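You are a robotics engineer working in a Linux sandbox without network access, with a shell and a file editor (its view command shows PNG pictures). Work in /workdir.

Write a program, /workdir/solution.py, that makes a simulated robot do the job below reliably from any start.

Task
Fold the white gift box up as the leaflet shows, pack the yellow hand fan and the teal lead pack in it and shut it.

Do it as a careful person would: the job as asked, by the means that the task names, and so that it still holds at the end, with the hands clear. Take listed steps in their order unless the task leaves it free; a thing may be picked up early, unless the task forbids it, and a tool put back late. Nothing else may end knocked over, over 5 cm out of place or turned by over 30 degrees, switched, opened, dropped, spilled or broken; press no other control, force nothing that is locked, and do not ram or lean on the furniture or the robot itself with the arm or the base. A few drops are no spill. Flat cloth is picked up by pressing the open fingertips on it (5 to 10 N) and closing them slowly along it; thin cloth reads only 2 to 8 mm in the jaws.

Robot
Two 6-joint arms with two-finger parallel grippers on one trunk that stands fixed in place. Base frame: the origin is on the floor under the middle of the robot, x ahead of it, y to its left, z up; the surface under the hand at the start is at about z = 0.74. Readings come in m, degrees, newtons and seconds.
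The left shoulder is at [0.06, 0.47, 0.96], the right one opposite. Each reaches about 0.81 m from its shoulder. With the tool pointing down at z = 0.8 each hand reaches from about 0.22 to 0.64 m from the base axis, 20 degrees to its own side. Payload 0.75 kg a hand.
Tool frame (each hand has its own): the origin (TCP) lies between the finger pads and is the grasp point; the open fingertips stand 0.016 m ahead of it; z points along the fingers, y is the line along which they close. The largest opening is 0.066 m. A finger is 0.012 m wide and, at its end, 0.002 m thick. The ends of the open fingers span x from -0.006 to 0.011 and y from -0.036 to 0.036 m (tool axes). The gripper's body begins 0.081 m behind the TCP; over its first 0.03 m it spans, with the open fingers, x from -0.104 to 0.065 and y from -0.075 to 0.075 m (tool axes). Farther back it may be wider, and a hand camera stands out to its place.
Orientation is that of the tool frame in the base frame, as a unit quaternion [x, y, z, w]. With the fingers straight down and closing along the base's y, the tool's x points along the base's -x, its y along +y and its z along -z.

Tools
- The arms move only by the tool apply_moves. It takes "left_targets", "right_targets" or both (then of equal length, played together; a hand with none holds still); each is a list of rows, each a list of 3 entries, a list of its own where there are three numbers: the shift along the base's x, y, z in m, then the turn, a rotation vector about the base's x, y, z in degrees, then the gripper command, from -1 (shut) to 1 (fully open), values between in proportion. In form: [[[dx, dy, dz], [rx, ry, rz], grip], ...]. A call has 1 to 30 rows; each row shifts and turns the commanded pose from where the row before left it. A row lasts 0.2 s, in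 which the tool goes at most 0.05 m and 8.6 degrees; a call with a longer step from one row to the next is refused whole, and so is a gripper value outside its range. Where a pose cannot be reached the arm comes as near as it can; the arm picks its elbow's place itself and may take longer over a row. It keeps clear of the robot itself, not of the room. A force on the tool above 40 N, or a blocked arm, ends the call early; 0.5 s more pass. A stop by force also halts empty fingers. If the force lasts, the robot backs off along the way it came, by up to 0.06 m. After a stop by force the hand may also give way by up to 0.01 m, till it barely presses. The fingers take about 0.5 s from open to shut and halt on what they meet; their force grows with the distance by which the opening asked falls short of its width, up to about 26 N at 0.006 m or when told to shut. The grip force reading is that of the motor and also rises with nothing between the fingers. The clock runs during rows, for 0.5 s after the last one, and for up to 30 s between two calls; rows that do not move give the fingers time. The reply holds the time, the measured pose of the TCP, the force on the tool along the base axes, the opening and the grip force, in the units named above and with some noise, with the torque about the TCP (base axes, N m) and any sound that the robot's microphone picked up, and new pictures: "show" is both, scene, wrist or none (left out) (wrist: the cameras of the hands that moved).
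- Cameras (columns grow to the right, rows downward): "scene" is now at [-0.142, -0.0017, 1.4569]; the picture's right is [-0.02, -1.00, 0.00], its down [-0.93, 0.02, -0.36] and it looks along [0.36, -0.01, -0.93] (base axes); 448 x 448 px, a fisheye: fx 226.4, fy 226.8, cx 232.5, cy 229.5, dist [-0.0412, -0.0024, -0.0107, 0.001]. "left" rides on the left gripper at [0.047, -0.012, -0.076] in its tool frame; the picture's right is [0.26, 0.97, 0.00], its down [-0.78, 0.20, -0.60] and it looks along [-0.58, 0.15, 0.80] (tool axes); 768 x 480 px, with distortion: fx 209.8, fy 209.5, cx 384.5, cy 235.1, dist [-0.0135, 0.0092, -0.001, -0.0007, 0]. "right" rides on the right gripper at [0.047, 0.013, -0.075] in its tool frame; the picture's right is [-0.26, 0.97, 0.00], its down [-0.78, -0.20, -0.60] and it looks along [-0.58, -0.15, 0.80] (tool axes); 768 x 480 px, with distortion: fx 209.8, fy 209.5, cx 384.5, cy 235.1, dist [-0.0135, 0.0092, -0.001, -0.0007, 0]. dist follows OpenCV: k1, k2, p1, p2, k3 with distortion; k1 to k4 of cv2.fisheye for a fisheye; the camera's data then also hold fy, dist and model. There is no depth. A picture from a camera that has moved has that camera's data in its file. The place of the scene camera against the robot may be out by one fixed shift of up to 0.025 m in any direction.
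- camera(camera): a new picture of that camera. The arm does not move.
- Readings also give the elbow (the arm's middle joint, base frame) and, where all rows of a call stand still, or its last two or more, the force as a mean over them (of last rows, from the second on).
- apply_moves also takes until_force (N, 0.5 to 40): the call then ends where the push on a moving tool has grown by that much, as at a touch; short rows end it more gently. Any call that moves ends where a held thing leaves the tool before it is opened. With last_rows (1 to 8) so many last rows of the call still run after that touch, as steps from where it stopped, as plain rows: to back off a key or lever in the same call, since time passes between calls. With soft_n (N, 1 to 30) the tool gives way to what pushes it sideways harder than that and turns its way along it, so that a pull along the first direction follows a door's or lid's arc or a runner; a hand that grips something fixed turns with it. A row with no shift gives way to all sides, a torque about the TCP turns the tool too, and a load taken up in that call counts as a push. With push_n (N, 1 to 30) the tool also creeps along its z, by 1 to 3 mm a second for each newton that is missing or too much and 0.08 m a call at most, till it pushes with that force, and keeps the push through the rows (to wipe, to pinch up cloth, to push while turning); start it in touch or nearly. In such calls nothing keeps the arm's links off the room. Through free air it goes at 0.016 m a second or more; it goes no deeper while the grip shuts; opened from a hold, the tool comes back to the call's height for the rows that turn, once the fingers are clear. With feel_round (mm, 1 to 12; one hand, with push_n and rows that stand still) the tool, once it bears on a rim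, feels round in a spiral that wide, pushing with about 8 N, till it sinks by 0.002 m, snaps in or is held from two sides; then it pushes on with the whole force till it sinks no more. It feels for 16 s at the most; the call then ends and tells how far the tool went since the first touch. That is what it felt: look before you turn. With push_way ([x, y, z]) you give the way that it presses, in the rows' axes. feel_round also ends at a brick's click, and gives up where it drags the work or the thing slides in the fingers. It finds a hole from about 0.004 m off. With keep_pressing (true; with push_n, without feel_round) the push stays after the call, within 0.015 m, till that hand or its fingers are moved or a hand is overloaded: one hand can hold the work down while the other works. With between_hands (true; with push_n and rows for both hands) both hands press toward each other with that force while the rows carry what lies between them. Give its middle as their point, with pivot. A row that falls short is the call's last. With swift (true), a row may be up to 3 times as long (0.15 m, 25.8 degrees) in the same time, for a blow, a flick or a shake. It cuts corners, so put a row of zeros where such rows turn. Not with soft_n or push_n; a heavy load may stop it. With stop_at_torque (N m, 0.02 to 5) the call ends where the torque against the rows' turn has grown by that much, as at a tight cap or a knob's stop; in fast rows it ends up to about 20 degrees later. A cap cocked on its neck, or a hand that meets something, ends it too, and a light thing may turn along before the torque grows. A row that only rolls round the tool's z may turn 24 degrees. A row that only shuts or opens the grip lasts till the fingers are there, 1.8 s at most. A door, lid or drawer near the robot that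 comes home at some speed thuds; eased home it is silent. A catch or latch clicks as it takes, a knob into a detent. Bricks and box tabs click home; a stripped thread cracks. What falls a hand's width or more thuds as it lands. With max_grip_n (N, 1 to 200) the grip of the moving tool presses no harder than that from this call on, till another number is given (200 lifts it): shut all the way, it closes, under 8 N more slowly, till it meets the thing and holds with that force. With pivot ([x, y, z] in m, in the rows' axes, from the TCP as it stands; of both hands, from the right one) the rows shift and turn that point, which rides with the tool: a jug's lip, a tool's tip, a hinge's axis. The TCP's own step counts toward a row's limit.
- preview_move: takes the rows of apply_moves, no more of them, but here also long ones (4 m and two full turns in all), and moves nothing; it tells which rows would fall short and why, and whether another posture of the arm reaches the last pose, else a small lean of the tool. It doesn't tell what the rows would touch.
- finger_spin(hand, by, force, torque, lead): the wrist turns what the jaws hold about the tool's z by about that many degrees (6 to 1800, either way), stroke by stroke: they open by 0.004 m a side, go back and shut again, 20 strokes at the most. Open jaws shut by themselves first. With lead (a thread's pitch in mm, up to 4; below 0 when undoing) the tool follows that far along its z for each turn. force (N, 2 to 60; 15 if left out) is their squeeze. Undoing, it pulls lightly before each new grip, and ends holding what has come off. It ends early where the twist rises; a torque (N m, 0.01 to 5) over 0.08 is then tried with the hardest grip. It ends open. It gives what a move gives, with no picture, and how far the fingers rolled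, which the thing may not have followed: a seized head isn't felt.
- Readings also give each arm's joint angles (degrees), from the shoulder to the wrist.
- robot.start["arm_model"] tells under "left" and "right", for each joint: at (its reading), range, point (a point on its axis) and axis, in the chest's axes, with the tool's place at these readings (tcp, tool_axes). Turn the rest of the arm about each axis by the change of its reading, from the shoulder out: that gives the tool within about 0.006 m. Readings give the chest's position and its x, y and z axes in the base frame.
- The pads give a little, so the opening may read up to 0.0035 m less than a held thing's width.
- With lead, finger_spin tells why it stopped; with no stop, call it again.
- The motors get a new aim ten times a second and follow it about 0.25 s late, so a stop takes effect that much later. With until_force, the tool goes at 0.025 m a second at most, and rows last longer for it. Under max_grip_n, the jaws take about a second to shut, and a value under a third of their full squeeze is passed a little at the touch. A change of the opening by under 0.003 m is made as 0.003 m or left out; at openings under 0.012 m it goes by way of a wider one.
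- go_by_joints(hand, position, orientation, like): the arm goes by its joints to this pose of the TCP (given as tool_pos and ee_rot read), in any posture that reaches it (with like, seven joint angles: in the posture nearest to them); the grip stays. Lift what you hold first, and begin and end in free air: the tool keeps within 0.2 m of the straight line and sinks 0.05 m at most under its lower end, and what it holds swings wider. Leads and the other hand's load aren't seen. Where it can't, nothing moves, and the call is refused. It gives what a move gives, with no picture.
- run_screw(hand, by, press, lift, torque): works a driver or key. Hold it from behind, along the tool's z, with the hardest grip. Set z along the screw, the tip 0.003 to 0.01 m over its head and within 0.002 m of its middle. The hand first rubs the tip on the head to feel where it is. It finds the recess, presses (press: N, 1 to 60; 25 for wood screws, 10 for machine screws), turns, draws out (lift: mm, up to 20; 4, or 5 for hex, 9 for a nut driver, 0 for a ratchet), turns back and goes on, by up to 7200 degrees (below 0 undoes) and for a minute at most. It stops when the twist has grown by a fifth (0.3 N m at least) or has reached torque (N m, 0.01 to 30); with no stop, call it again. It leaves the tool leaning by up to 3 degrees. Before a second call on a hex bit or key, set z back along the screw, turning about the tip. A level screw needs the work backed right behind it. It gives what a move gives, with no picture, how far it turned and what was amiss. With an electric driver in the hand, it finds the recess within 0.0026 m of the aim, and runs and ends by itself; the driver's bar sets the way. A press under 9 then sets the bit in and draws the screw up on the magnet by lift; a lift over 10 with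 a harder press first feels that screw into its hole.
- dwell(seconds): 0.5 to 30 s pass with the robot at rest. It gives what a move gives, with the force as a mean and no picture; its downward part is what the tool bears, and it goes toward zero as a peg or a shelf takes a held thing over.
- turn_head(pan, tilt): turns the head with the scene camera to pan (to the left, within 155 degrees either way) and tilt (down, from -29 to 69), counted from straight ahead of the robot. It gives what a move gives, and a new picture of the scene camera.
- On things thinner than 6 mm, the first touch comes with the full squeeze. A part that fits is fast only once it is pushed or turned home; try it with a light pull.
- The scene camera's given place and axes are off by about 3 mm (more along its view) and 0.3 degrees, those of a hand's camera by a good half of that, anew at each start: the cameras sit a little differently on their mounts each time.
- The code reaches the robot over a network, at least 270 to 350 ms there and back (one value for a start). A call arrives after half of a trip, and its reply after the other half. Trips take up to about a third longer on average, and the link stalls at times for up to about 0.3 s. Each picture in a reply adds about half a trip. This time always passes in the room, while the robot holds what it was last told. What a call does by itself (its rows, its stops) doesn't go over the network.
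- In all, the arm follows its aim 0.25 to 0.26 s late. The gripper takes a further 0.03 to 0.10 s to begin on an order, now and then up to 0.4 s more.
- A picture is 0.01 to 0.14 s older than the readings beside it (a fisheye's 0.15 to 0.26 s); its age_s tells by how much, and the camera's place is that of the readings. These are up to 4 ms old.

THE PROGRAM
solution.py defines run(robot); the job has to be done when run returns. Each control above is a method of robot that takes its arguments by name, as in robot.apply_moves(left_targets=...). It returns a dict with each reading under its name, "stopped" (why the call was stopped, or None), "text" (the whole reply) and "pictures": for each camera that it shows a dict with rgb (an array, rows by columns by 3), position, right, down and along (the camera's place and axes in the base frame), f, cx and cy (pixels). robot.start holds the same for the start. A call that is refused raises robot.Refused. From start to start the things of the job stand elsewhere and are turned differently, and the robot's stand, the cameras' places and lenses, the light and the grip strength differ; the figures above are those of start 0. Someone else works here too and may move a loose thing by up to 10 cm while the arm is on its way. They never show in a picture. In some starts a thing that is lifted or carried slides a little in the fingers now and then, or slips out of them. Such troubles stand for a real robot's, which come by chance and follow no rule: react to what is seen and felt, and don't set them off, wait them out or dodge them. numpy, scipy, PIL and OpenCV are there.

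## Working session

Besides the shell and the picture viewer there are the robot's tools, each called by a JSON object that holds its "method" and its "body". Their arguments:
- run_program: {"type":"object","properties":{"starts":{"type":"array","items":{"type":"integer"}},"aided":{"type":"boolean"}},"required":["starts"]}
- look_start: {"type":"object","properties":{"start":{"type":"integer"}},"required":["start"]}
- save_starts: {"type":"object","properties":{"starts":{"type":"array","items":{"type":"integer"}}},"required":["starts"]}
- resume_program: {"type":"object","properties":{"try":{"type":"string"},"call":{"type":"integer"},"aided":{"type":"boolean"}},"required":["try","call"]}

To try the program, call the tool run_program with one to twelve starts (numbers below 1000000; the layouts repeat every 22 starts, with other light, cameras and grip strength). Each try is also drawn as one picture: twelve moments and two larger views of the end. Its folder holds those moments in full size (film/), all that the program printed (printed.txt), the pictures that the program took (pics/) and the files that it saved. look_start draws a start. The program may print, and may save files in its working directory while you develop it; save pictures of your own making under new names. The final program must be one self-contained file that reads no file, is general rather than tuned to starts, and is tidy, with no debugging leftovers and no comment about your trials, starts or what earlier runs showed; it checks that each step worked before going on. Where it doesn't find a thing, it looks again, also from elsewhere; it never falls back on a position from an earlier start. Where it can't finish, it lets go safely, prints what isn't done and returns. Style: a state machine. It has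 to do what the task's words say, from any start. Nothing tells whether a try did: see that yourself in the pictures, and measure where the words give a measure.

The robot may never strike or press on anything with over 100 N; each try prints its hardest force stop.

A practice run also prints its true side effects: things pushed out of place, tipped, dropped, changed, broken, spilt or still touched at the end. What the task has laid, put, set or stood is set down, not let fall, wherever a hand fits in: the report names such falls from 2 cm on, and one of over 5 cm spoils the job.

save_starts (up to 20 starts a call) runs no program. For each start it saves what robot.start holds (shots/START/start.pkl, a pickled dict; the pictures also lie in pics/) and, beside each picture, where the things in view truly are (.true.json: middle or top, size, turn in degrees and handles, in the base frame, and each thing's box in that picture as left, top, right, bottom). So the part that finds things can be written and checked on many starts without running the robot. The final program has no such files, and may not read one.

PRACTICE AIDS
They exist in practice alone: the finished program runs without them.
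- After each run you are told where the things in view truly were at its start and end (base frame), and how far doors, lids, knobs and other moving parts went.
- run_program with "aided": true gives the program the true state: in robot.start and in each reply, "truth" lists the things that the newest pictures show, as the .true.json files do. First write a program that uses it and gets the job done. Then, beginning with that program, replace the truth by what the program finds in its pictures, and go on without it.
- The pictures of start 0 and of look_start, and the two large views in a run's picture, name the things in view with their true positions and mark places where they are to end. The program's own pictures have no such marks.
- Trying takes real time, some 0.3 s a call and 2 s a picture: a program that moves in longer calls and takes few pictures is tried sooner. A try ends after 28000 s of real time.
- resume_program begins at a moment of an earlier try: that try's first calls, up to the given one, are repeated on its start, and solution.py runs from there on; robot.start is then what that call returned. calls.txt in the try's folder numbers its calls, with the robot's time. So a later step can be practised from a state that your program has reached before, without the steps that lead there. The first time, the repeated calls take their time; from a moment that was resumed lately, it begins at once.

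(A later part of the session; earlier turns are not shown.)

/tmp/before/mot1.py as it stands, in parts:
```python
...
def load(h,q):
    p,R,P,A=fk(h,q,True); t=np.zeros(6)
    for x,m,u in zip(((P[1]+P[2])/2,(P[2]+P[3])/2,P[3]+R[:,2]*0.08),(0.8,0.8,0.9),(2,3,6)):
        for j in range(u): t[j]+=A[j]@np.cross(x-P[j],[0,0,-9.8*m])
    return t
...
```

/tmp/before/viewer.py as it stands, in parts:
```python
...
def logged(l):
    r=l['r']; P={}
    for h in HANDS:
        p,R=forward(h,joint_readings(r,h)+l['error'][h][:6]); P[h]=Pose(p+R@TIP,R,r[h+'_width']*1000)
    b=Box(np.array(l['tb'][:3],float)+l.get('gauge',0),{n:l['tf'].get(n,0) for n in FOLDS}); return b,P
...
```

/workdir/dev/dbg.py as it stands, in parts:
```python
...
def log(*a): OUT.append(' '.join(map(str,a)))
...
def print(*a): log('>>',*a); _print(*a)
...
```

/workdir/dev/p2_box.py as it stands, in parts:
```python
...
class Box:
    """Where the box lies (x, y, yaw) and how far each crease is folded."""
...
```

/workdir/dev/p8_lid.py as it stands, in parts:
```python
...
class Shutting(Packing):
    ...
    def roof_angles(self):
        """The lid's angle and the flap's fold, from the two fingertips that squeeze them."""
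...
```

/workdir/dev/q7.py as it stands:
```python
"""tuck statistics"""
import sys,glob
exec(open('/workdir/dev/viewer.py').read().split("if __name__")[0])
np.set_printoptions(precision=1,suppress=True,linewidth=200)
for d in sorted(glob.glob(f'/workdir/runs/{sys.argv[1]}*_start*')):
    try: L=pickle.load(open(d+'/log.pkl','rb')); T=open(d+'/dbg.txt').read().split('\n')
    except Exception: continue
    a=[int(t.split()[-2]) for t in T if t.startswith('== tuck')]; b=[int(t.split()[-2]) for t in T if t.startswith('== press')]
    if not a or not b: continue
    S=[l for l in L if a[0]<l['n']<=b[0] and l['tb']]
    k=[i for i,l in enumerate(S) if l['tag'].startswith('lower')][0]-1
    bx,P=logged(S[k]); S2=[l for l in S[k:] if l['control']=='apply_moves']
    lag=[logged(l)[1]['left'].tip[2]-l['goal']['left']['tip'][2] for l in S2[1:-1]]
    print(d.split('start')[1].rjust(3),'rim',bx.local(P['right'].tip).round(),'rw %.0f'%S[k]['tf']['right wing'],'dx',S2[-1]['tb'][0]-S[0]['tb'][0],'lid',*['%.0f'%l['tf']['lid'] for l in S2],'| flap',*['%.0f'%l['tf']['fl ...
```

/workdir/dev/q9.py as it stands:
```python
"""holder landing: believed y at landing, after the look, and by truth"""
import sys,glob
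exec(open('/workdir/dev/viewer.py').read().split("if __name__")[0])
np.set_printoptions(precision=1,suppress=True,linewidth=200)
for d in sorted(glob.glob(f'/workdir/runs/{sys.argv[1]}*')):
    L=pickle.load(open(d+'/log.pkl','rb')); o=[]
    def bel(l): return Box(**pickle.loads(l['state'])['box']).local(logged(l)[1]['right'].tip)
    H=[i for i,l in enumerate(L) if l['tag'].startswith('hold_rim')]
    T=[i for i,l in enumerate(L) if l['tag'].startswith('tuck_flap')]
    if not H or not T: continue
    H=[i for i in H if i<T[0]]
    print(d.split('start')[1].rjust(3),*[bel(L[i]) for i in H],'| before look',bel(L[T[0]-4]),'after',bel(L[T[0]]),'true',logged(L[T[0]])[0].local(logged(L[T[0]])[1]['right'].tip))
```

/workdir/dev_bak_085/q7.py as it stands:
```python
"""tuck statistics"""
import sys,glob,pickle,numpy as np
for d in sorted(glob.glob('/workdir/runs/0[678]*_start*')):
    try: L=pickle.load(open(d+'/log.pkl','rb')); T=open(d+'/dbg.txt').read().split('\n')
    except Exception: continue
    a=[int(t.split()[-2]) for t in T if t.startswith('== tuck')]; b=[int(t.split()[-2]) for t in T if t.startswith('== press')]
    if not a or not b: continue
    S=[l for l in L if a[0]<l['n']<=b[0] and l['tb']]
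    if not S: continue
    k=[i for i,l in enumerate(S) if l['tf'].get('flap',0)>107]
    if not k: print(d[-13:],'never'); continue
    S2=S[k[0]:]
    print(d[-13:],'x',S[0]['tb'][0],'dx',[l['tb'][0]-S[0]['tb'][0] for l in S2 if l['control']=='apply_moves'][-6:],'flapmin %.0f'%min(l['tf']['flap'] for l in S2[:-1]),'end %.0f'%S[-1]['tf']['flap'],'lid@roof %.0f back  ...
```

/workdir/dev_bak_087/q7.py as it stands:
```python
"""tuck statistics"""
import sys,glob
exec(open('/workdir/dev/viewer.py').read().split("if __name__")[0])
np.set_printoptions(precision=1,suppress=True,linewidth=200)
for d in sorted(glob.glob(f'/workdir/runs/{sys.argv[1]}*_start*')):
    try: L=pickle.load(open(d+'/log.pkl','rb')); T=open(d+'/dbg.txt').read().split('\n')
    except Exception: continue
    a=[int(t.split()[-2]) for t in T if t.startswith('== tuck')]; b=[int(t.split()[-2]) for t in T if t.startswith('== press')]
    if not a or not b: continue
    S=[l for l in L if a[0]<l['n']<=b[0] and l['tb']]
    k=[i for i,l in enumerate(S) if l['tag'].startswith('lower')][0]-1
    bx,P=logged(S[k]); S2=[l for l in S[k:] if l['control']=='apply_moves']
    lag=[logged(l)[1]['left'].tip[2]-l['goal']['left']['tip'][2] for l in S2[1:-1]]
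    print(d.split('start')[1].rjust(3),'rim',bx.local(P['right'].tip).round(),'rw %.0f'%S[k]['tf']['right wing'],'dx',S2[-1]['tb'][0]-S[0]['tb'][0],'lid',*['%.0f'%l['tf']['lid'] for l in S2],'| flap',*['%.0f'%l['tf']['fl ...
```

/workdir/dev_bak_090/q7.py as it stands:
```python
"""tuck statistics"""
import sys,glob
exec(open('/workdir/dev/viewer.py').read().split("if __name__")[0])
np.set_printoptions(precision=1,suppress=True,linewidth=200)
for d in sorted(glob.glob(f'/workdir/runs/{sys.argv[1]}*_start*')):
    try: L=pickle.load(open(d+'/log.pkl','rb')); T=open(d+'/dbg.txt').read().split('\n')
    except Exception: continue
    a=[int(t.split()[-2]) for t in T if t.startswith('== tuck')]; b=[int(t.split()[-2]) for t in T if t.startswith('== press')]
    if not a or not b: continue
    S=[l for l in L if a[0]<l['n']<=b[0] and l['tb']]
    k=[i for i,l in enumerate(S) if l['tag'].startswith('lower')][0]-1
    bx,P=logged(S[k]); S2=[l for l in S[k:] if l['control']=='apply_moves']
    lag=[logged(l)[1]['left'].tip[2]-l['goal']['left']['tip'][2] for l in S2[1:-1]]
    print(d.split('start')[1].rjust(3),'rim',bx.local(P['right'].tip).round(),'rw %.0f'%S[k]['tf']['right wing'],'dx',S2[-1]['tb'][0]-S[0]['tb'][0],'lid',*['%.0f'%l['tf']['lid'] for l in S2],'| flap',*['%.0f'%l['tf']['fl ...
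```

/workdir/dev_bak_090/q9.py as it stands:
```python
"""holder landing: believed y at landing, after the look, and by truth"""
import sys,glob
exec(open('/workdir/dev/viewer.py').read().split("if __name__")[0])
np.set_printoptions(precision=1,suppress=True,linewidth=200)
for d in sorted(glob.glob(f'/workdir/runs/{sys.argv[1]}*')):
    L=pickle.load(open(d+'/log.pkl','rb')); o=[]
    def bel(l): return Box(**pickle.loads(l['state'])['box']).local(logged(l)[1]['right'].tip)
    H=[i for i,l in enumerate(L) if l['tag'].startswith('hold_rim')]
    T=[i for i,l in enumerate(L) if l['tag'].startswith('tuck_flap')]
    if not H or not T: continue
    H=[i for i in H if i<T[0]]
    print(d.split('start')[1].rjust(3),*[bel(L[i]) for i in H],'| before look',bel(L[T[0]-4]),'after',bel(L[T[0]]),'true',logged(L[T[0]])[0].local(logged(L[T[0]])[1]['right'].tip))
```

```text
truly, at the end (base frame, m): white gift box middle [0.399, -0.013, 0.741], turned -94.0 degrees; white gift box right wall top middle [0.391, -0.129, 0.816], turned to 96.7 degrees (shut 90.0, open 0.0); white gift box left wall top middle [0.408, 0.102, 0.816], turned to 86.3 degrees (shut 90.0, open 0.0); white gift box right lid wing middle [0.393, -0.12, 0.786], turned to 96.8 degrees (shut 90.0, open 0.0); white gift box right outer wall middle [0.391, -0.132, 0.779], turned to 89.7 degrees (shut 90.0, open 0.0); white gift box right inner wall middle [0.391, -0.127, 0.779], turned to 82.7 degrees (shut 90.0, open 0.0); white gift box left lid wing middle [0.409, 0.095, 0.786], turned to 91.8 degrees (shut 90.0, open 0.0); white gift box left outer wall middle [0.408, 0.105, 0.779], turned to 89.7 degrees (shut 90.0, open 0.0); white gift box left inner wall middle [0.408, 0.1, 0.779], turned to 93.1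 degrees (shut 90.0, open 0.0); white gift box left back ear middle [0.437, 0.1, 0.776], turned to 89.5 degrees (shut 90.0, open 0.0); white gift box lid middle [0.4, -0.013, 0.814], turned to 91.5 degrees (shut 90.0, open 0.0); white gift box back wall middle [0.452, -0.017, 0.779], turned to 90.8 degrees (shut 90.0, open 0.0); white gift box front wall middle [0.346, -0.01, 0.778], turned to 89.3 degrees (shut 90.0, open 0.0); white gift box tuck flap middle [0.348, -0.01, 0.777], turned to 88.2 degrees (shut 90.0, open 0.0); gift box leaflet middle [0.77, 0.021, 0.873], turned -90.0 degrees
truly, parts that move: white gift box right front ear turns from 90 (shut) to 0 (open) degrees: -0 at the start, -74.2 to 164.2 on the way, 89.5 at the end; white gift box left outer wall turns from 90 (shut) to 0 (open) degrees: -0 at the start, -0.1 to 90.3 on the way, 89.7 at the end; white gift box right wall top turns from 90 (shut) to 0 (open) degrees: 0 at the start, -1.2 to 100.8 on the way, 96.7 at the end; white gift box right outer wall turns from 90 (shut) to 0 (open) degrees: -0 at the start, -0.5 to 90.3 on the way, 89.7 at the end; white gift box left wall top turns from 90 (shut) to 0 (open) degrees: 0 at the start, -3.4 to 90.7 on the way, 86.3 at the end; white gift box right inner wall turns from 90 (shut) to 0 (open) degrees: 0 at the start, 0 to 95.8 on the way, 82.7 at the end; white gift box left back ear turns from 90 (shut) to 0 (open) degrees: 0 at the start, -75.9 to 152.8 on the way, 89.5 at the end; white gift box left front ear turns from 90 (shut) to 0 (open) degrees: -0 at the start, -74.2 to 161.4 on the way, 89.5 at the end
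Done: the box is folded, packed and shut.
n351 real 881 (399, -13, -4.0, 0) lid=92

start 130: the program ran to its end; ended at 796 s after 349 calls; force stops 0; side effects: none; picture: runs/091_start130/film.png
truly, at the start (base frame, m): white gift box middle [0.282, -0.07, 0.741], turned -114.0 degrees; yellow hand fan middle [0.406, 0.406, 0.774], turned -71.0 degrees; white gift box inside top [0.285, -0.072, 0.742], turned -114.0 degrees; teal lead pack middle [0.278, -0.391, 0.751], turned -70.0 degrees; white gift box left inner wall middle [0.377, 0.145, 0.741], turned to 0.0 degrees (shut 90.0, open 0.0); white gift box left wall top middle [0.361, 0.109, 0.741], turned to 0.0 degrees (shut 90.0, open 0.0); white gift box left outer wall middle [0.345, 0.073, 0.741], turned to -0.0 degrees (shut 90.0, open 0.0); white gift box left back ear middle [0.42, 0.022, 0.741], turned to 0.0 degrees (shut 90.0, open 0.0); white gift box left front ear middle [0.257, 0.094, 0.741], turned to -0.0 degrees (shut 90.0, open 0.0); white gift box left lid wing middle [0.503, -0.017, 0.741], turned to 0.0 degrees (shut 90.0, open 0.0); white gift box back wall middle [0.365, -0.107, 0.741], turned to -0.0 degrees (shut 90.0, open 0.0); white gift box right back ear middle [0.307, -0.234, 0.741], turned to 0.0 degrees (shut 90.0, open 0.0); white gift box right outer wall middle [0.219, -0.213, 0.741], turned to -0.0 degrees (shut 90.0, open 0.0); white gift box lid middle [0.447, -0.143, 0.741], turned to -0.0 degrees (shut 90.0, open 0.0); white gift box right lid wing middle [0.391, -0.27, 0.741], turned to 0.0 degrees (shut 90.0, open 0.0); white gift box right wall top middle [0.202, -0.249, 0.741], turned to 0.0 degrees (shut 90.0, open 0.0)
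truly, at the end (base frame, m): white gift box right wall top middle [0.382, -0.115, 0.816], turned to 96.7 degrees (shut 90.0, open 0.0); white gift box left wall top middle [0.375, 0.117, 0.816], turned to 88.4 degrees (shut 90.0, open 0.0); white gift box right lid wing middle [0.383, -0.107, 0.786], turned to 93.1 degrees (shut 90.0, open 0.0); white gift box right outer wall middle [0.382, -0.117, 0.779], turned to 89.7 degrees (shut 90.0, open 0.0); white gift box right inner wall middle [0.382, -0.112, 0.779], turned to 82.7 degrees (shut 90.0, open 0.0); white gift box left lid wing middle [0.376, 0.11, 0.786], turned to 92.1 degrees (shut 90.0, open 0.0); white gift box left outer wall middle [0.375, 0.119, 0.779], turned to 89.7 degrees (shut 90.0, open 0.0); white gift box left inner wall middle [0.375, 0.114, 0.779], turned to 91.1 degrees (shut 90.0, open 0.0); white gift box lid middle [0.378, 0.001, 0.814], turned to 91.3 degrees (shut 90.0, open 0.0); white gift box back wall middle [0.431, 0.003, 0.779], turned to 91.0 degrees (shut 90.0, open 0.0); white gift box front wall middle [0.324, -0.001, 0.778], turned to 89.3 degrees (shut 90.0, open 0.0); white gift box tuck flap middle [0.326, -0.001, 0.777], turned to 88.4 degrees (shut 90.0, open 0.0); gift box leaflet middle [0.71, 0.029, 0.873], turned -92.0 degrees
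truly, parts that move: white gift box left inner wall turns from 90 (shut) to 0 (open) degrees: 0 at the start, 0 to 103.2 on the way, 91.1 at the end; white gift box left wall top turns from 90 (shut) to 0 (open) degrees: 0 at the start, -3.5 to 98.3 on the way, 88.4 at the end; white gift box left outer wall turns from 90 (shut) to 0 (open) degrees: -0 at the start, -0.5 to 90.3 on the way, 89.7 at the end; white gift box left back ear turns from 90 (shut) to 0 (open) degrees: 0 at the start, -74.5 to 151.8 on the way, 89.5 at the end; white gift box left front ear turns from 90 (shut) to 0 (open) degrees: -0 at the start, -76.1 to 162.8 on the way, 89.5 at the end; white gift box left lid wing turns from 90 (shut) to 0 (open) degrees: 0 at the start, 0 to 172 on the way, 92.1 at the end; white gift box back wall turns from 90 (shut) to 0 (open) degrees: -0 at the start, -0 to 165.2 on the way, 91 at the end; white gift box right back ear turns from 90 (shut) to 0 (open) degrees: 0 at the start, -74.5 to 154.1 on the way, 89.5 at the end
Done: the box is folded, packed and shut.
n349 real 909 (378, 1, 2.0, 0) lid=91

start 131: the program ran to its end; ended at 813 s after 355 calls; force stops 1, the hardest at 40 N; side effects: none; picture: runs/091_start131/film.png
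truly, at the start (base frame, m): white gift box middle [0.286, -0.005, 0.741], turned -113.0 degrees; yellow hand fan middle [0.313, 0.425, 0.774], turned 110.0 degrees; white gift box inside top [0.289, -0.007, 0.742], turned -113.0 degrees; teal lead pack middle [0.352, -0.41, 0.751], turned -48.0 degrees; white gift box left outer wall middle [0.347, 0.138, 0.741], turned to -0.0 degrees (shut 90.0, open 0.0); white gift box left wall top middle [0.362, 0.175, 0.741], turned to 0.0 degrees (shut 90.0, open 0.0); white gift box left back ear middle [0.422, 0.088, 0.741], turned to 0.0 degrees (shut 90.0, open 0.0); white gift box left front ear middle [0.258, 0.158, 0.741], turned to -0.0 degrees (shut 90.0, open 0.0); white gift box left inner wall middle [0.378, 0.211, 0.741], turned to 0.0 degrees (shut 90.0, open 0.0); white gift box back wall middle [0.369, -0.041, 0.741], turned to -0.0 degrees (shut 90.0, open 0.0); white gift box front wall middle [0.202, 0.03, 0.741], turned to -0.0 degrees (shut 90.0, open 0.0); white gift box right outer wall middle [0.225, -0.149, 0.741], turned to -0.0 degrees (shut 90.0, open 0.0); white gift box left lid wing middle [0.506, 0.051, 0.741], turned to 0.0 degrees (shut 90.0, open 0.0); white gift box right back ear middle [0.313, -0.169, 0.741], turned to 0.0 degrees (shut 90.0, open 0.0); white gift box right wall top middle [0.209, -0.185, 0.741], turned to 0.0 degrees (shut 90.0, open 0.0); white gift box right front ear middle [0.149, -0.099, 0.741], turned to -0.0 degrees (shut 90.0, open 0.0)
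truly, at the end (base frame, m): white gift box right wall top middle [0.373, -0.122, 0.816], turned to 96.6 degrees (shut 90.0, open 0.0); white gift box left wall top middle [0.351, 0.109, 0.816], turned to 88.1 degrees (shut 90.0, open 0.0); white gift box right lid wing middle [0.372, -0.115, 0.788], turned to 93.3 degrees (shut 90.0, open 0.0); white gift box right outer wall middle [0.373, -0.125, 0.779], turned to 89.7 degrees (shut 90.0, open 0.0); white gift box right inner wall middle [0.373, -0.12, 0.779], turned to 83.0 degrees (shut 90.0, open 0.0); white gift box left outer wall middle [0.351, 0.111, 0.779], turned to 89.7 degrees (shut 90.0, open 0.0); white gift box left inner wall middle [0.351, 0.106, 0.779], turned to 91.4 degrees (shut 90.0, open 0.0); white gift box lid middle [0.362, -0.007, 0.816], turned to 89.2 degrees (shut 90.0, open 0.0); white gift box back wall middle [0.415, -0.002, 0.779], turned to 90.8 degrees (shut 90.0, open 0.0); white gift box tuck flap middle [0.31, -0.012, 0.781], turned to 90.5 degrees (shut 90.0, open 0.0); white gift box front wall middle [0.308, -0.012, 0.778], turned to 89.4 degrees (shut 90.0, open 0.0); gift box leaflet middle [0.712, -0.01, 0.873], turned -90.0 degrees
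truly, parts that move: white gift box left outer wall turns from 90 (shut) to 0 (open) degrees: -0 at the start, -0.4 to 90.1 on the way, 89.7 at the end; white gift box left wall top turns from 90 (shut) to 0 (open) degrees: 0 at the start, -3.7 to 95.7 on the way, 88.1 at the end; white gift box left back ear turns from 90 (shut) to 0 (open) degrees: 0 at the start, -72.8 to 150.4 on the way, 89.5 at the end; white gift box left front ear turns from 90 (shut) to 0 (open) degrees: -0 at the start, -77.1 to 164 on the way, 89.5 at the end; white gift box left inner wall turns from 90 (shut) to 0 (open) degrees: 0 at the start, 0 to 105.6 on the way, 91.4 at the end; white gift box back wall turns from 90 (shut) to 0 (open) degrees: -0 at the start, -0 to 164.7 on the way, 90.8 at the end; white gift box front wall turns from 90 (shut) to 0 (open) degrees: -0 at the start, -0 to 164.2 on the way, 89.4 at the end; white gift box right outer wall turns from 90 (shut) to 0 (open) degrees: -0 at the start, -0.1 to 90.3 on the way, 89.7 at the end
Done: the box is folded, packed and shut.
n355 real 883 (362, -7, 5.0, 0) lid=89

start 132: the program ran to its end; ended at 805 s after 358 calls; force stops 0; side effects: none; picture: runs/091_start132/film.png
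truly, at the start (base frame, m): white gift box middle [0.365, -0.142, 0.741], turned -119.0 degrees; yellow hand fan middle [0.522, 0.285, 0.774], turned -55.0 degrees; white gift box inside top [0.369, -0.144, 0.742], turned -119.0 degrees; teal lead pack middle [0.352, -0.448, 0.751], turned 29.0 degrees; white gift box left front ear middle [0.356, 0.023, 0.741], turned to -0.0 degrees (shut 90.0, open 0.0); white gift box left wall top middle [0.462, 0.028, 0.741], turned to 0.0 degrees (shut 90.0, open 0.0); white gift box left outer wall middle [0.442, -0.006, 0.741], turned to -0.0 degrees (shut 90.0, open 0.0); white gift box left inner wall middle [0.481, 0.063, 0.741], turned to 0.0 degrees (shut 90.0, open 0.0); white gift box front wall middle [0.286, -0.097, 0.741], turned to -0.0 degrees (shut 90.0, open 0.0); white gift box right back ear middle [0.374, -0.308, 0.741], turned to 0.0 degrees (shut 90.0, open 0.0); white gift box left back ear middle [0.512, -0.064, 0.741], turned to 0.0 degrees (shut 90.0, open 0.0); white gift box right lid wing middle [0.455, -0.351, 0.741], turned to 0.0 degrees (shut 90.0, open 0.0); white gift box right outer wall middle [0.288, -0.278, 0.741], turned to -0.0 degrees (shut 90.0, open 0.0); white gift box right wall top middle [0.269, -0.313, 0.741], turned to 0.0 degrees (shut 90.0, open 0.0); white gift box right inner wall middle [0.25, -0.347, 0.741], turned to 0.0 degrees (shut 90.0, open 0.0); white gift box back wall middle [0.445, -0.187, 0.741], turned to -0.0 degrees (shut 90.0, open 0.0)
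truly, at the end (base frame, m): white gift box left wall top middle [0.375, 0.115, 0.816], turned to 87.8 degrees (shut 90.0, open 0.0); white gift box right wall top middle [0.378, -0.117, 0.816], turned to 87.8 degrees (shut 90.0, open 0.0); white gift box left lid wing middle [0.377, 0.107, 0.786], turned to 95.0 degrees (shut 90.0, open 0.0); white gift box right lid wing middle [0.379, -0.11, 0.786], turned to 91.7 degrees (shut 90.0, open 0.0); white gift box left outer wall middle [0.375, 0.118, 0.779], turned to 89.7 degrees (shut 90.0, open 0.0); white gift box right outer wall middle [0.378, -0.119, 0.779], turned to 89.7 degrees (shut 90.0, open 0.0); white gift box left inner wall middle [0.375, 0.113, 0.779], turned to 91.6 degrees (shut 90.0, open 0.0); white gift box right inner wall middle [0.378, -0.114, 0.779], turned to 91.7 degrees (shut 90.0, open 0.0); white gift box lid middle [0.377, -0.001, 0.814], turned to 91.5 degrees (shut 90.0, open 0.0); white gift box back wall middle [0.43, 0.0, 0.779], turned to 90.8 degrees (shut 90.0, open 0.0); white gift box front wall middle [0.323, -0.001, 0.778], turned to 89.4 degrees (shut 90.0, open 0.0); white gift box tuck flap middle [0.325, -0.001, 0.777], turned to 88.2 degrees (shut 90.0, open 0.0)
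truly, parts that move: white gift box left front ear turns from 90 (shut) to 0 (open) degrees: -0 at the start, -74 to 161.6 on the way, 89.5 at the end; white gift box left wall top turns from 90 (shut) to 0 (open) degrees: 0 at the start, -3.2 to 96 on the way, 87.8 at the end; white gift box left outer wall turns from 90 (shut) to 0 (open) degrees: -0 at the start, -0.5 to 90.3 on the way, 89.7 at the end; white gift box left inner wall turns from 90 (shut) to 0 (open) degrees: 0 at the start, -0.1 to 108.6 on the way, 91.6 at the end; white gift box front wall turns from 90 (shut) to 0 (open) degrees: -0 at the start, -0 to 163.2 on the way, 89.4 at the end; white gift box right back ear turns from 90 (shut) to 0 (open) degrees: 0 at the start, -71.9 to 155.3 on the way, 89.5 at the end; white gift box left back ear turns from 90 (shut) to 0 (open) degrees: 0 at the start, -71.9 to 151.3 on the way, 89.5 at the end; white gift box right lid wing turns from 90 (shut) to 0 (open) degrees: 0 at the start, 0 to 172 on the way, 91.7 at the end
Done: the box is folded, packed and shut.
n358 real 878 (377, -1, 1.0, 0) lid=92

start 133: the program ran to its end; ended at 787 s after 345 calls; force stops 1, the hardest at 40 N; side effects: none; picture: runs/091_start133/film.png
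truly, at the start (base frame, m): white gift box middle [0.305, -0.016, 0.741], turned -121.0 degrees; yellow hand fan middle [0.439, 0.25, 0.774], turned 139.0 degrees; white gift box inside top [0.308, -0.018, 0.742], turned -121.0 degrees; teal lead pack middle [0.325, -0.32, 0.751], turned -145.0 degrees; white gift box right lid wing middle [0.39, -0.227, 0.741], turned to 0.0 degrees (shut 90.0, open 0.0); white gift box left front ear middle [0.3, 0.15, 0.741], turned to -0.0 degrees (shut 90.0, open 0.0); white gift box left outer wall middle [0.385, 0.119, 0.741], turned to 0.0 degrees (shut 90.0, open 0.0); white gift box right back ear middle [0.31, -0.181, 0.741], turned to 0.0 degrees (shut 90.0, open 0.0); white gift box left wall top middle [0.405, 0.153, 0.741], turned to -0.0 degrees (shut 90.0, open 0.0); white gift box lid middle [0.46, -0.108, 0.741], turned to -0.0 degrees (shut 90.0, open 0.0); white gift box left inner wall middle [0.425, 0.186, 0.741], turned to -0.0 degrees (shut 90.0, open 0.0); white gift box tuck flap middle [0.535, -0.152, 0.741], turned to -0.0 degrees (shut 90.0, open 0.0); white gift box back wall middle [0.383, -0.062, 0.741], turned to -0.0 degrees (shut 90.0, open 0.0); white gift box front wall middle [0.227, 0.031, 0.741], turned to -0.0 degrees (shut 90.0, open 0.0); white gift box left back ear middle [0.453, 0.059, 0.741], turned to 0.0 degrees (shut 90.0, open 0.0); white gift box right outer wall middle [0.225, -0.15, 0.741], turned to -0.0 degrees (shut 90.0, open 0.0)
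truly, at the end (base frame, m): white gift box middle [0.384, 0.0, 0.741], turned -91.0 degrees; white gift box right wall top middle [0.381, -0.116, 0.816], turned to 96.4 degrees (shut 90.0, open 0.0); white gift box left wall top middle [0.387, 0.116, 0.816], turned to 89.3 degrees (shut 90.0, open 0.0); white gift box right lid wing middle [0.382, -0.107, 0.786], turned to 95.4 degrees (shut 90.0, open 0.0); white gift box right outer wall middle [0.381, -0.118, 0.779], turned to 89.7 degrees (shut 90.0, open 0.0); white gift box left lid wing middle [0.388, 0.109, 0.786], turned to 91.9 degrees (shut 90.0, open 0.0); white gift box right inner wall middle [0.381, -0.113, 0.779], turned to 83.0 degrees (shut 90.0, open 0.0); white gift box left outer wall middle [0.387, 0.119, 0.779], turned to 89.7 degrees (shut 90.0, open 0.0); white gift box left inner wall middle [0.387, 0.113, 0.779], turned to 90.1 degrees (shut 90.0, open 0.0); white gift box lid middle [0.384, 0.0, 0.814], turned to 91.4 degrees (shut 90.0, open 0.0); white gift box back wall middle [0.437, -0.001, 0.779], turned to 90.9 degrees (shut 90.0, open 0.0); white gift box front wall middle [0.33, 0.001, 0.778], turned to 89.4 degrees (shut 90.0, open 0.0); white gift box tuck flap middle [0.332, 0.001, 0.777], turned to 88.3 degrees (shut 90.0, open 0.0); gift box leaflet middle [0.719, -0.095, 0.873], turned -92.0 degrees
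truly, parts that move: white gift box right lid wing turns from 90 (shut) to 0 (open) degrees: 0 at the start, 0 to 172 on the way, 95.4 at the end; white gift box left front ear turns from 90 (shut) to 0 (open) degrees: -0 at the start, -76.5 to 164.2 on the way, 89.5 at the end; white gift box left outer wall turns from 90 (shut) to 0 (open) degrees: 0 at the start, -0.2 to 90.3 on the way, 89.7 at the end; white gift box right back ear turns from 90 (shut) to 0 (open) degrees: 0 at the start, -73.7 to 152.1 on the way, 89.5 at the end; white gift box left wall top turns from 90 (shut) to 0 (open) degrees: -0 at the start, -2.1 to 93.2 on the way, 89.3 at the end; white gift box lid turns from 90 (shut) to 0 (open) degrees: -0 at the start, -140 to 91.4 on the way, 91.4 at the end; white gift box left inner wall turns from 90 (shut) to 0 (open) degrees: -0 at the start, -0 to 91.2 on the way, 90.1 at the end; white gift box tuck flap turns from 90 (shut) to 0 (open) degrees: -0 at the start, -0 to 112.9 on the way, 88.3 at the end
Done: the box is folded, packed and shut.
n345 real 895 (384, 0, -1.0, 0) lid=91

start 134: the program ran to its end; ended at 764 s after 331 calls; force stops 0; side effects: none; picture: runs/091_start134/film.png
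truly, at the start (base frame, m): white gift box middle [0.312, 0.018, 0.741], turned -87.0 degrees; yellow hand fan middle [0.448, 0.446, 0.774], turned -15.0 degrees; white gift box inside top [0.316, 0.018, 0.742], turned -87.0 degrees; teal lead pack middle [0.44, -0.285, 0.751], turned -155.0 degrees; white gift box right outer wall middle [0.322, -0.138, 0.741], turned to -0.0 degrees (shut 90.0, open 0.0); white gift box right wall top middle [0.324, -0.177, 0.741], turned to 0.0 degrees (shut 90.0, open 0.0); white gift box right back ear middle [0.41, -0.116, 0.741], turned to 0.0 degrees (shut 90.0, open 0.0); white gift box right inner wall middle [0.327, -0.217, 0.741], turned to 0.0 degrees (shut 90.0, open 0.0); white gift box right front ear middle [0.232, -0.127, 0.741], turned to -0.0 degrees (shut 90.0, open 0.0); white gift box left back ear middle [0.393, 0.163, 0.741], turned to 0.0 degrees (shut 90.0, open 0.0); white gift box left wall top middle [0.301, 0.214, 0.741], turned to 0.0 degrees (shut 90.0, open 0.0); white gift box left outer wall middle [0.303, 0.174, 0.741], turned to -0.0 degrees (shut 90.0, open 0.0); white gift box left inner wall middle [0.298, 0.253, 0.741], turned to 0.0 degrees (shut 90.0, open 0.0); white gift box back wall middle [0.403, 0.024, 0.741], turned to -0.0 degrees (shut 90.0, open 0.0); white gift box right lid wing middle [0.501, -0.109, 0.741], turned to 0.0 degrees (shut 90.0, open 0.0); white gift box front wall middle [0.222, 0.013, 0.741], turned to -0.0 degrees (shut 90.0, open 0.0)
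truly, at the end (base frame, m): white gift box middle [0.393, -0.001, 0.741], turned -96.0 degrees; white gift box right wall top middle [0.38, -0.116, 0.816], turned to 96.0 degrees (shut 90.0, open 0.0); white gift box left wall top middle [0.405, 0.115, 0.816], turned to 87.7 degrees (shut 90.0, open 0.0); white gift box right lid wing middle [0.382, -0.108, 0.786], turned to 93.5 degrees (shut 90.0, open 0.0); white gift box right outer wall middle [0.38, -0.119, 0.779], turned to 89.7 degrees (shut 90.0, open 0.0); white gift box left lid wing middle [0.406, 0.106, 0.786], turned to 95.0 degrees (shut 90.0, open 0.0); white gift box right inner wall middle [0.38, -0.113, 0.779], turned to 83.4 degrees (shut 90.0, open 0.0); white gift box left outer wall middle [0.406, 0.117, 0.779], turned to 89.7 degrees (shut 90.0, open 0.0); white gift box left inner wall middle [0.405, 0.112, 0.779], turned to 91.7 degrees (shut 90.0, open 0.0); white gift box left back ear middle [0.434, 0.111, 0.776], turned to 89.5 degrees (shut 90.0, open 0.0); white gift box lid middle [0.393, -0.001, 0.814], turned to 91.5 degrees (shut 90.0, open 0.0); white gift box back wall middle [0.445, -0.007, 0.779], turned to 90.8 degrees (shut 90.0, open 0.0); white gift box front wall middle [0.339, 0.005, 0.778], turned to 89.4 degrees (shut 90.0, open 0.0); white gift box tuck flap middle [0.341, 0.005, 0.777], turned to 88.2 degrees (shut 90.0, open 0.0); gift box leaflet middle [0.762, 0.002, 0.873], turned -92.0 degrees
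truly, parts that move: white gift box right outer wall turns from 90 (shut) to 0 (open) degrees: -0 at the start, -0.3 to 90.3 on the way, 89.7 at the end; white gift box right wall top turns from 90 (shut) to 0 (open) degrees: 0 at the start, -0.1 to 99.8 on the way, 96 at the end; white gift box right back ear turns from 90 (shut) to 0 (open) degrees: 0 at the start, -77 to 151.8 on the way, 89.5 at the end; white gift box right inner wall turns from 90 (shut) to 0 (open) degrees: 0 at the start, -0.1 to 106.8 on the way, 83.4 at the end; white gift box right front ear turns from 90 (shut) to 0 (open) degrees: -0 at the start, -75.4 to 161.3 on the way, 89.5 at the end; white gift box left back ear turns from 90 (shut) to 0 (open) degrees: 0 at the start, -77 to 153.9 on the way, 89.5 at the end; white gift box left wall top turns from 90 (shut) to 0 (open) degrees: 0 at the start, 0 to 93.7 on the way, 87.7 at the end; white gift box left outer wall turns from 90 (shut) to 0 (open) degrees: -0 at the start, -0 to 90.3 on the way, 89.7 at the end
Done: the box is folded, packed and shut.
n331 real 836 (393, -1, -6.0, 0) lid=92

start 135: the program ran to its end; ended at 767 s after 335 calls; force stops 0; side effects: none; picture: runs/091_start135/film.png
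truly, at the start (base frame, m): white gift box middle [0.331, 0.029, 0.741], turned -97.0 degrees; yellow hand fan middle [0.549, 0.343, 0.774], turned 13.0 degrees; white gift box inside top [0.335, 0.029, 0.742], turned -97.0 degrees; teal lead pack middle [0.421, -0.259, 0.751], turned 108.0 degrees; white gift box left outer wall middle [0.351, 0.184, 0.741], turned to -0.0 degrees (shut 90.0, open 0.0); white gift box left front ear middle [0.26, 0.179, 0.741], turned to -0.0 degrees (shut 90.0, open 0.0); white gift box left wall top middle [0.356, 0.223, 0.741], turned to 0.0 degrees (shut 90.0, open 0.0); white gift box left back ear middle [0.438, 0.156, 0.741], turned to 0.0 degrees (shut 90.0, open 0.0); white gift box left inner wall middle [0.361, 0.262, 0.741], turned to 0.0 degrees (shut 90.0, open 0.0); white gift box front wall middle [0.241, 0.041, 0.741], turned to -0.0 degrees (shut 90.0, open 0.0); white gift box right outer wall middle [0.311, -0.125, 0.741], turned to -0.0 degrees (shut 90.0, open 0.0); white gift box right wall top middle [0.306, -0.165, 0.741], turned to 0.0 degrees (shut 90.0, open 0.0); white gift box right inner wall middle [0.301, -0.204, 0.741], turned to 0.0 degrees (shut 90.0, open 0.0); white gift box right back ear middle [0.402, -0.121, 0.741], turned to 0.0 degrees (shut 90.0, open 0.0); white gift box back wall middle [0.422, 0.018, 0.741], turned to -0.0 degrees (shut 90.0, open 0.0); white gift box right front ear middle [0.225, -0.098, 0.741], turned to -0.0 degrees (shut 90.0, open 0.0)
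truly, at the end (base frame, m): white gift box middle [0.384, -0.007, 0.741], turned -91.0 degrees; white gift box right wall top middle [0.381, -0.124, 0.816], turned to 96.4 degrees (shut 90.0, open 0.0); white gift box left wall top middle [0.386, 0.109, 0.816], turned to 88.2 degrees (shut 90.0, open 0.0); white gift box right lid wing middle [0.382, -0.114, 0.786], turned to 95.9 degrees (shut 90.0, open 0.0); white gift box right outer wall middle [0.381, -0.126, 0.779], turned to 89.7 degrees (shut 90.0, open 0.0); white gift box right inner wall middle [0.381, -0.121, 0.779], turned to 83.0 degrees (shut 90.0, open 0.0); white gift box left lid wing middle [0.387, 0.103, 0.786], turned to 89.6 degrees (shut 90.0, open 0.0); white gift box left outer wall middle [0.386, 0.111, 0.779], turned to 89.7 degrees (shut 90.0, open 0.0); white gift box left inner wall middle [0.386, 0.106, 0.779], turned to 91.3 degrees (shut 90.0, open 0.0); white gift box lid middle [0.384, -0.007, 0.814], turned to 91.5 degrees (shut 90.0, open 0.0); white gift box back wall middle [0.437, -0.009, 0.779], turned to 90.8 degrees (shut 90.0, open 0.0); white gift box front wall middle [0.33, -0.006, 0.778], turned to 89.4 degrees (shut 90.0, open 0.0); white gift box tuck flap middle [0.332, -0.006, 0.777], turned to 88.2 degrees (shut 90.0, open 0.0); gift box leaflet middle [0.761, 0.097, 0.873], turned -90.0 degrees; manual carton middle [0.75, -0.4, 0.795], turned -88.0 degrees
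truly, parts that move: white gift box left outer wall turns from 90 (shut) to 0 (open) degrees: -0 at the start, -0.5 to 90.3 on the way, 89.7 at the end; white gift box left front ear turns from 90 (shut) to 0 (open) degrees: -0 at the start, -74.9 to 163.4 on the way, 89.5 at the end; white gift box left wall top turns from 90 (shut) to 0 (open) degrees: 0 at the start, -1.5 to 95.4 on the way, 88.2 at the end; white gift box left back ear turns from 90 (shut) to 0 (open) degrees: 0 at the start, -75.3 to 152.5 on the way, 89.5 at the end; white gift box left inner wall turns from 90 (shut) to 0 (open) degrees: 0 at the start, 0 to 107.5 on the way, 91.3 at the end; white gift box front wall turns from 90 (shut) to 0 (open) degrees: -0 at the start, -0 to 163.5 on the way, 89.4 at the end; white gift box right outer wall turns from 90 (shut) to 0 (open) degrees: -0 at the start, -0.3 to 90.3 on the way, 89.7 at the end; white gift box right wall top turns from 90 (shut) to 0 (open) degrees: 0 at the start, -1.5 to 97 on the way, 96.4 at the end
Done: the box is folded, packed and shut.
n335 real 867 (384, -7, -1.0, 0) lid=92
```

```bash
cd /workdir; python3 dev/q7.py 091; python3 dev/q9.py 091; grep -h -E "Trouble|MISSED|STOP" runs/091_start*/dbg.txt | sort | uniq -c; awk '/== swing the lid/{f=1} f' runs/091_start131/dbg.txt | cut -c1-200
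```

```text
124 rim [ -46. -110.   79.] rw 94 dx 8 lid 31 37 43 47 52 57 64 66 66 68 | flap 113 113 113 113 113 113 113 112 113 105 | lag 2 3 4 3 3 0 -2 -3 | stops 1
125 rim [ -48. -107.   76.] rw 92 dx -3 lid 29 32 37 40 41 41 41 56 66 | flap 122 121 121 121 122 124 124 122 106 | lag 2 2 3 7 12 11 2 | stops 0
126 rim [ -55. -109.   76.] rw 95 dx 11 lid 33 37 42 47 52 56 66 65 64 67 73 | flap 113 113 113 113 113 113 109 106 104 107 103 | lag 3 4 3 3 3 1 0 1 -2 | stops 1
127 rim [ -48. -109.   78.] rw 96 dx 3 lid 31 35 41 45 50 54 58 64 63 68 | flap 113 113 113 113 113 113 113 113 112 105 | lag 3 2 3 3 3 3 0 -0 | stops 2
128 rim [ -45. -107.   79.] rw 92 dx -4 lid 33 33 37 41 41 41 42 54 65 | flap 127 128 128 128 129 130 132 130 107 | lag -2 -0 -0 4 7 10 0 | stops 0
129 rim [ -48. -108.   77.] rw 97 dx 17 lid 30 35 39 43 48 52 59 69 69 68 72 | flap 113 113 113 113 113 113 113 105 106 104 104 | lag 2 3 3 3 3 1 -1 -1 -0 | stops 1
130 rim [ -49. -108.   78.] rw 93 dx 0 lid 32 36 40 43 43 43 44 58 68 | flap 122 122 122 122 122 124 124 124 106 | lag 1 2 3 7 10 10 -0 | stops 0
131 rim [ -50. -109.   80.] rw 93 dx -10 lid 36 37 41 45 49 53 56 57 57 68 | flap 128 128 128 128 128 130 130 136 136 106 | lag -0 -0 -0 1 1 0 2 1 | stops 0
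132 rim [ -45. -114.   79.] rw 92 dx 5 lid 36 39 47 49 51 56 60 64 64 71 | flap 113 113 108 107 109 110 111 109 106 104 | lag 2 4 -1 2 0 1 -0 -2 | stops 1
133 rim [ -47. -109.   77.] rw 96 dx 4 lid 27 31 36 40 45 51 54 60 60 67 | flap 113 113 113 113 113 108 108 111 110 106 | lag 6 7 6 8 11 6 3 1 | stops 1
134 rim [ -52. -106.   77.] rw 94 dx 19 lid 35 38 39 43 48 53 58 63 68 65 72 | flap 113 113 113 113 113 113 113 113 113 106 104 | lag 3 8 3 4 3 2 2 3 1 | stops 1
135 rim [ -50. -107.   77.] rw 96 dx 9 lid 27 34 37 44 49 54 61 60 61 70 | flap 113 113 113 113 113 113 113 113 113 104 | lag 4 5 5 4 5 1 2 0 | stops 1
124 [ -47.6 -106.5   92.1] [ -45.7 -111.4   79.3] | before look [ -46.  -112.1   78.8] after [ -45.3 -110.5   78.9] true [ -47.  -110.4   78.9]
125 [ -42.2 -107.2   92.1] [ -47.  -111.2   76.8] | before look [ -47.3 -111.4   76.8] after [ -43.7 -107.5   76.8] true [ -46.3 -107.9   76.8]
126 [ -44.6 -107.9   91.1] [ -51.  -110.4   77.3] | before look [ -49.8 -112.3   76.6] after [ -48.5 -108.9   76.6] true [ -54.  -108.4   76.6]
127 [ -46.5 -110.3   91.2] [ -49.5 -110.4   78.5] | before look [ -48.5 -110.9   78. ] after [ -47.6 -107.5   78.3] true [ -48.8 -108.7   78.3]
128 [ -44.5 -109.9   91.1] [ -47.5 -110.3   78.6] | before look [ -47.5 -111.1   77.9] after [ -43.3 -109.2   78.7] true [ -46.  -107.1   78.7]
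129 [ -46.7 -107.7   89.5] [ -48.5 -111.1   77.7] | before look [ -46.2 -112.7   77.2] after [ -44.2 -108.    77.2] true [ -48.  -108.3   77.2]
130 [ -46.2 -109.1   92.7] [ -47.9 -111.4   78.2] | before look [ -48.2 -112.    77.2] after [ -47.2 -109.6   77.2] true [ -49.5 -108.4   77.2]
131 [ -46.3 -111.    90.5] [ -47.5 -111.1   80.3] | before look [ -47.7 -111.1   80.4] after [ -46.4 -110.5   80.2] true [ -49.8 -110.    80.2]
132 [ -45.7 -108.2   91. ] [ -46.4 -111.5   79. ] | before look [ -46.3 -112.5   78.7] after [ -43.  -112.    79.4] true [ -45.1 -112.6   79.4]
133 [ -45.4 -110.    91.7] [ -48.  -112.    77.5] | before look [ -47.6 -112.6   77.5] after [ -44.7 -109.3   77. ] true [ -48.5 -110.1   77. ]
134 [ -44.8 -107.5   92.6] [ -46.2 -110.9   78.3] | before look [ -45.8 -111.9   77.9] after [ -46.2 -109.7   77.3] true [ -52.7 -106.1   77.3]
135 [ -45.4 -110.8   90.7] [ -48.1 -111.    78. ] | before look [ -48.7 -111.5   77.1] after [ -48.1 -107.6   77.4] true [ -50.7 -107.3   77.4]
      5   . MISSED scoop<crease_sid
     18   . MISSED scoop<crease_win
     10   . MISSED scoop<fold_front
== swing the lid over 307 t710
#308 swing_lid l e[-1 -1 -3] | 
#309 settle<swing_lid l e[ 0 -2 -1] | 
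#310 swing_lid l e[ 0  0 -2] w0.8 | pack=(378,48,755,3,1)
#311 unclamp_wi<swing_lid r e[2 0 1] | box=(374,-4,0.0,1) rw=94
#312 hold_rim<swing_lid r e[-1  2 -1] | front=90
#313 hold_rim<swing_lid r e[-3  3 -1] | ri=84 rt=97
#314 swing_lid l e[-3 -2  0] w0.8 | fan=(374,-7,787,89,12) flap=15 lid=-18
#315 swing_lid l e[-1 -1 -1] w0.8 | flap=46 lid=-2
#316 swing_lid l e[-1 -1  0] w0.8 | flap=74 lid=10
#317 swing_lid l e[-1  0 -1] w0.8 | fan=(372,-6,786,90,11) flap=100 lid=18 pack=(377,48,753,4,0)
#318 swing_lid l e[-1  0 -2] w0.8 | flap=73 lid=11
#319 swing_lid l e[-1  0 -2] w0.8 | box=(372,-4,1.0,0) flap=58 lid=4
#320 swing_lid l e[2 0 2] | flap=51 lid=-8
== tuck the flap in 320 t742
  look(377) 323 t742 [372.  -1.   1.] err [-3.8  0.1 -0.3] lid=-8/-8 flap=51/51 lw=90/92 rw=90/93
#324 tuck_flap l e[-2  1 18] | pack=(375,48,753,5,0)
#325 settle<tuck_flap l e[-2  1  1] | fan=(370,-6,786,91,11)
#326 tuck_flap l e[-1  1  4] | 
#327 tuck_flap l e[0 1 0] | box=(370,-4,1.0,0) flap=53 lid=1
#328 tuck_flap l e[0 0 0] | lid=11 pack=(373,48,753,5,0)
#329 tuck_flap l e[1 0 1] | flap=57 lid=20
#330 tuck_flap l e[2 0 1] | flap=67 lid=26
#331 tuck_flap l e[ 3  2 -5] | flap=87 lid=30
#332 tuck_flap l e[ 5  4 -7] | flap=105 lid=33
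#333 tuck_flap l e[10  7 -8] | flap=125
  . roof 122 129
#334 tuck_flap l e[ 0  0 -4] | flap=128 lid=36
  . roof 124 132
#335 lower_roof<tuck_flap l e[3 1 0] | 
  . roof 124 132
#336 lower_roof<tuck_flap l e[3 1 0] | lid=41
  . roof 129 132
#337 lower_roof<tuck_flap l e[4 0 0] | lid=45
  . roof 133 133
#338 lower_roof<tuck_flap l e[4 0 1] | lid=49
  . roof 137 133
#339 lower_roof<tuck_flap l e[5 0 1] | flap=130 lid=53
  . roof 141 134
#340 lower_roof<tuck_flap l e[6 0 1] | lid=56
  . roof 144 134
#341 lower_roof<tuck_flap l e[8 1 3] | fan=(373,-5,786,94,11) flap=136
  . roof 146 138
#342 tuck_flap r e[ 1 -1 -1] | 
  . roof 147 138
#343 tuck_flap l e[-2  1 -2] | box=(362,-7,5.0,0) fan=(366,-8,786,98,11) flap=106 lid=68 pack=(362,45,753,9,0)
== press the lid shut 343 t782
#344 press_lid l e[-2  2 -6] | flap=100 lid=78
#345 press_lid l e[-1  2 -6] | flap=91 lid=88
#346 press_lid l e[ 0  2 -3] | flap=88 lid=91
#347 press_lid l e[ 0  3 -4] | 
#349 press_lid l e[ 0  0 -1] | flap=90 lid=89
  insp(307+5267* 304+5220 291+5269) 352 t798 [366.  -4.   5.] err [-0.5  0.8  0.2] lid=98/89 flap=90/90 lw=90/92 rw=90/93
>> Done: the box is folded, packed and shut.
```

```bash
cd /workdir && cat > dev/q11.py <<'EOF'
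"""push stages: true lid/flap, roof estimate by the fingertips, gap"""
import sys,glob
exec(open('/workdir/dev/viewer.py').read().split("if __name__")[0])
for f in('p5_hands','p6_job','p7_pack','p8_lid'): exec(open(f'/workdir/dev/{f}.py').read())
np.set_printoptions(precision=0,suppress=True,linewidth=200)
class M(Shutting):
    def __init__(s,l): s.box=Box(**pickle.loads(l['state'])['box']); s.p=logged(l)[1]['left']
    def pose(s,h): return s.p
for d in sorted(glob.glob(f'/workdir/runs/{sys.argv[1]}*_start*')):
    L=pickle.load(open(d+'/log.pkl','rb'))
    k=[i for i,l in enumerate(L) if l['tag'].startswith('lower')]
    if not k: continue
    k=k[0]; S=[l for l in L[k-9:k] if l['control']=='apply_moves']
    r=[l for l in L[:k] if l['tag'].startswith('swing_lid')][-1]
    print(d.split('start')[1].rjust(3),'rest %.0f'%(r['tf']['lid']+90),'w %.0f %.0f'%(r['tf']['left wing'],r['tf']['right wing']),*['%3.0f/%3.0f'%(l['tf']['lid']+90,l['tf']['flap']) for l in S[-6:]],'| est',*['%.0f/%.0f g%.0f'%(*M(l).roof_angles(),M(l).p.gap) for l in S[-3:]],'max %.0f'%max(l['tf']['flap'] for l in L[k-9:] if l['tf']))
EOF
python3 dev/q11.py 091; python3 dev/q11.py 086
```

```text
124 rest 82 w 95 94 109/ 57 114/ 69 117/ 89 120/107 120/113 121/113 | est 114/110 g66 120/116 g51 120/117 g51 max 113
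125 rest 79 w 94 92 108/ 57 114/ 70 118/ 87 118/107 119/122 119/122 | est 113/109 g65 121/123 g42 121/124 g41 max 124
126 rest 92 w 94 95 110/ 57 115/ 69 118/ 85 120/104 122/113 123/113 | est 111/110 g64 118/119 g48 117/120 g48 max 113
127 rest 84 w 89 96 109/ 57 116/ 67 119/ 86 120/105 120/113 121/113 | est 113/109 g65 119/116 g50 120/117 g50 max 113
128 rest 83 w 94 92 110/ 55 116/ 68 120/ 87 122/107 121/124 123/127 | est 114/110 g65 122/126 g40 122/128 g43 max 132
129 rest 89 w 92 97 109/ 58 114/ 71 119/ 88 120/108 120/113 120/113 | est 110/113 g65 116/117 g52 117/119 g52 max 113
130 rest 84 w 92 93 111/ 55 117/ 66 120/ 85 123/103 122/122 122/122 | est 115/108 g66 122/124 g42 122/125 g42 max 124
131 rest 82 w 92 93 110/ 57 116/ 67 120/ 87 123/105 123/125 126/128 | est 115/111 g66 122/129 g41 125/131 g41 max 136
132 rest 88 w 95 92 111/ 52 118/ 62 120/ 82 123/101 121/113 126/113 | est 115/106 g66 120/116 g48 125/116 g45 max 113
133 rest 79 w 92 96 106/ 60 112/ 70 116/ 88 117/107 117/113 117/113 | est 113/109 g64 117/114 g51 117/115 g50 max 113
134 rest 80 w 95 94 108/ 58 114/ 70 118/ 87 122/105 124/113 125/113 | est 111/109 g65 118/119 g46 117/120 g46 max 113
135 rest 78 w 90 96 106/ 61 111/ 71 115/ 91 115/110 117/113 117/113 | est 111/111 g65 115/115 g54 115/116 g54 max 113
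100 rest 91 w 92 95  99/ 50 109/ 56 117/ 65 119/ 83 119/104 118/113 | est 116/88 g65 113/108 g65 119/116 g49 max 113
102 rest 97 w 94 92 102/ 48 114/ 49 124/ 57 128/ 79 131/102 132/113 | est 119/89 g65 118/109 g65 125/122 g44 max 113
104 rest 92 w 95 94 100/ 52 111/ 56 118/ 66 120/ 84 122/103 121/113 | est 115/90 g66 113/109 g66 119/117 g49 max 113
105 rest 98 w 92 94 102/ 49 114/ 50 124/ 53 132/ 69 137/ 93 134/109 | est 116/90 g65 117/107 g65 124/118 g44 max 109
106 rest 91 w 93 95  99/ 51 109/ 56 117/ 66 120/ 86 122/104 119/113 | est 117/91 g66 116/108 g66 122/115 g50 max 113
107 rest 93 w 92 95  99/ 50 111/ 52 120/ 60 124/ 80 127/103 126/113 | est 114/90 g66 114/109 g66 121/119 g44 max 113
108 rest 95 w 94 93  99/ 50 110/ 51 120/ 61 124/ 81 126/106 123/123 | est 116/90 g64 115/109 g64 122/124 g41 max 129
109 rest 95 w 89 96 100/ 50 111/ 52 120/ 58 124/ 77 128/ 98 126/113 | est 115/90 g66 115/108 g66 120/121 g44 max 113
 39 rest 96 w 91 94 100/ 49 112/ 50 122/ 55 128/ 75 137/ 93 135/111 | est 115/91 g64 114/110 g64 123/120 g43 max 111
 42 rest 97 w 96 92 102/ 49 112/ 50 123/ 56 128/ 75 132/ 99 132/113 | est 116/90 g64 118/106 g64 123/121 g43 max 113
 47 rest 96 w 90 96  99/ 49 110/ 51 118/ 62 121/ 82 123/101 120/113 | est 116/88 g66 115/105 g66 120/115 g48 max 113
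 99 rest 91 w 94 93  99/ 51 108/ 54 117/ 64 120/ 85 121/106 120/121 | est 115/89 g64 112/109 g64 120/122 g42 max 122
```

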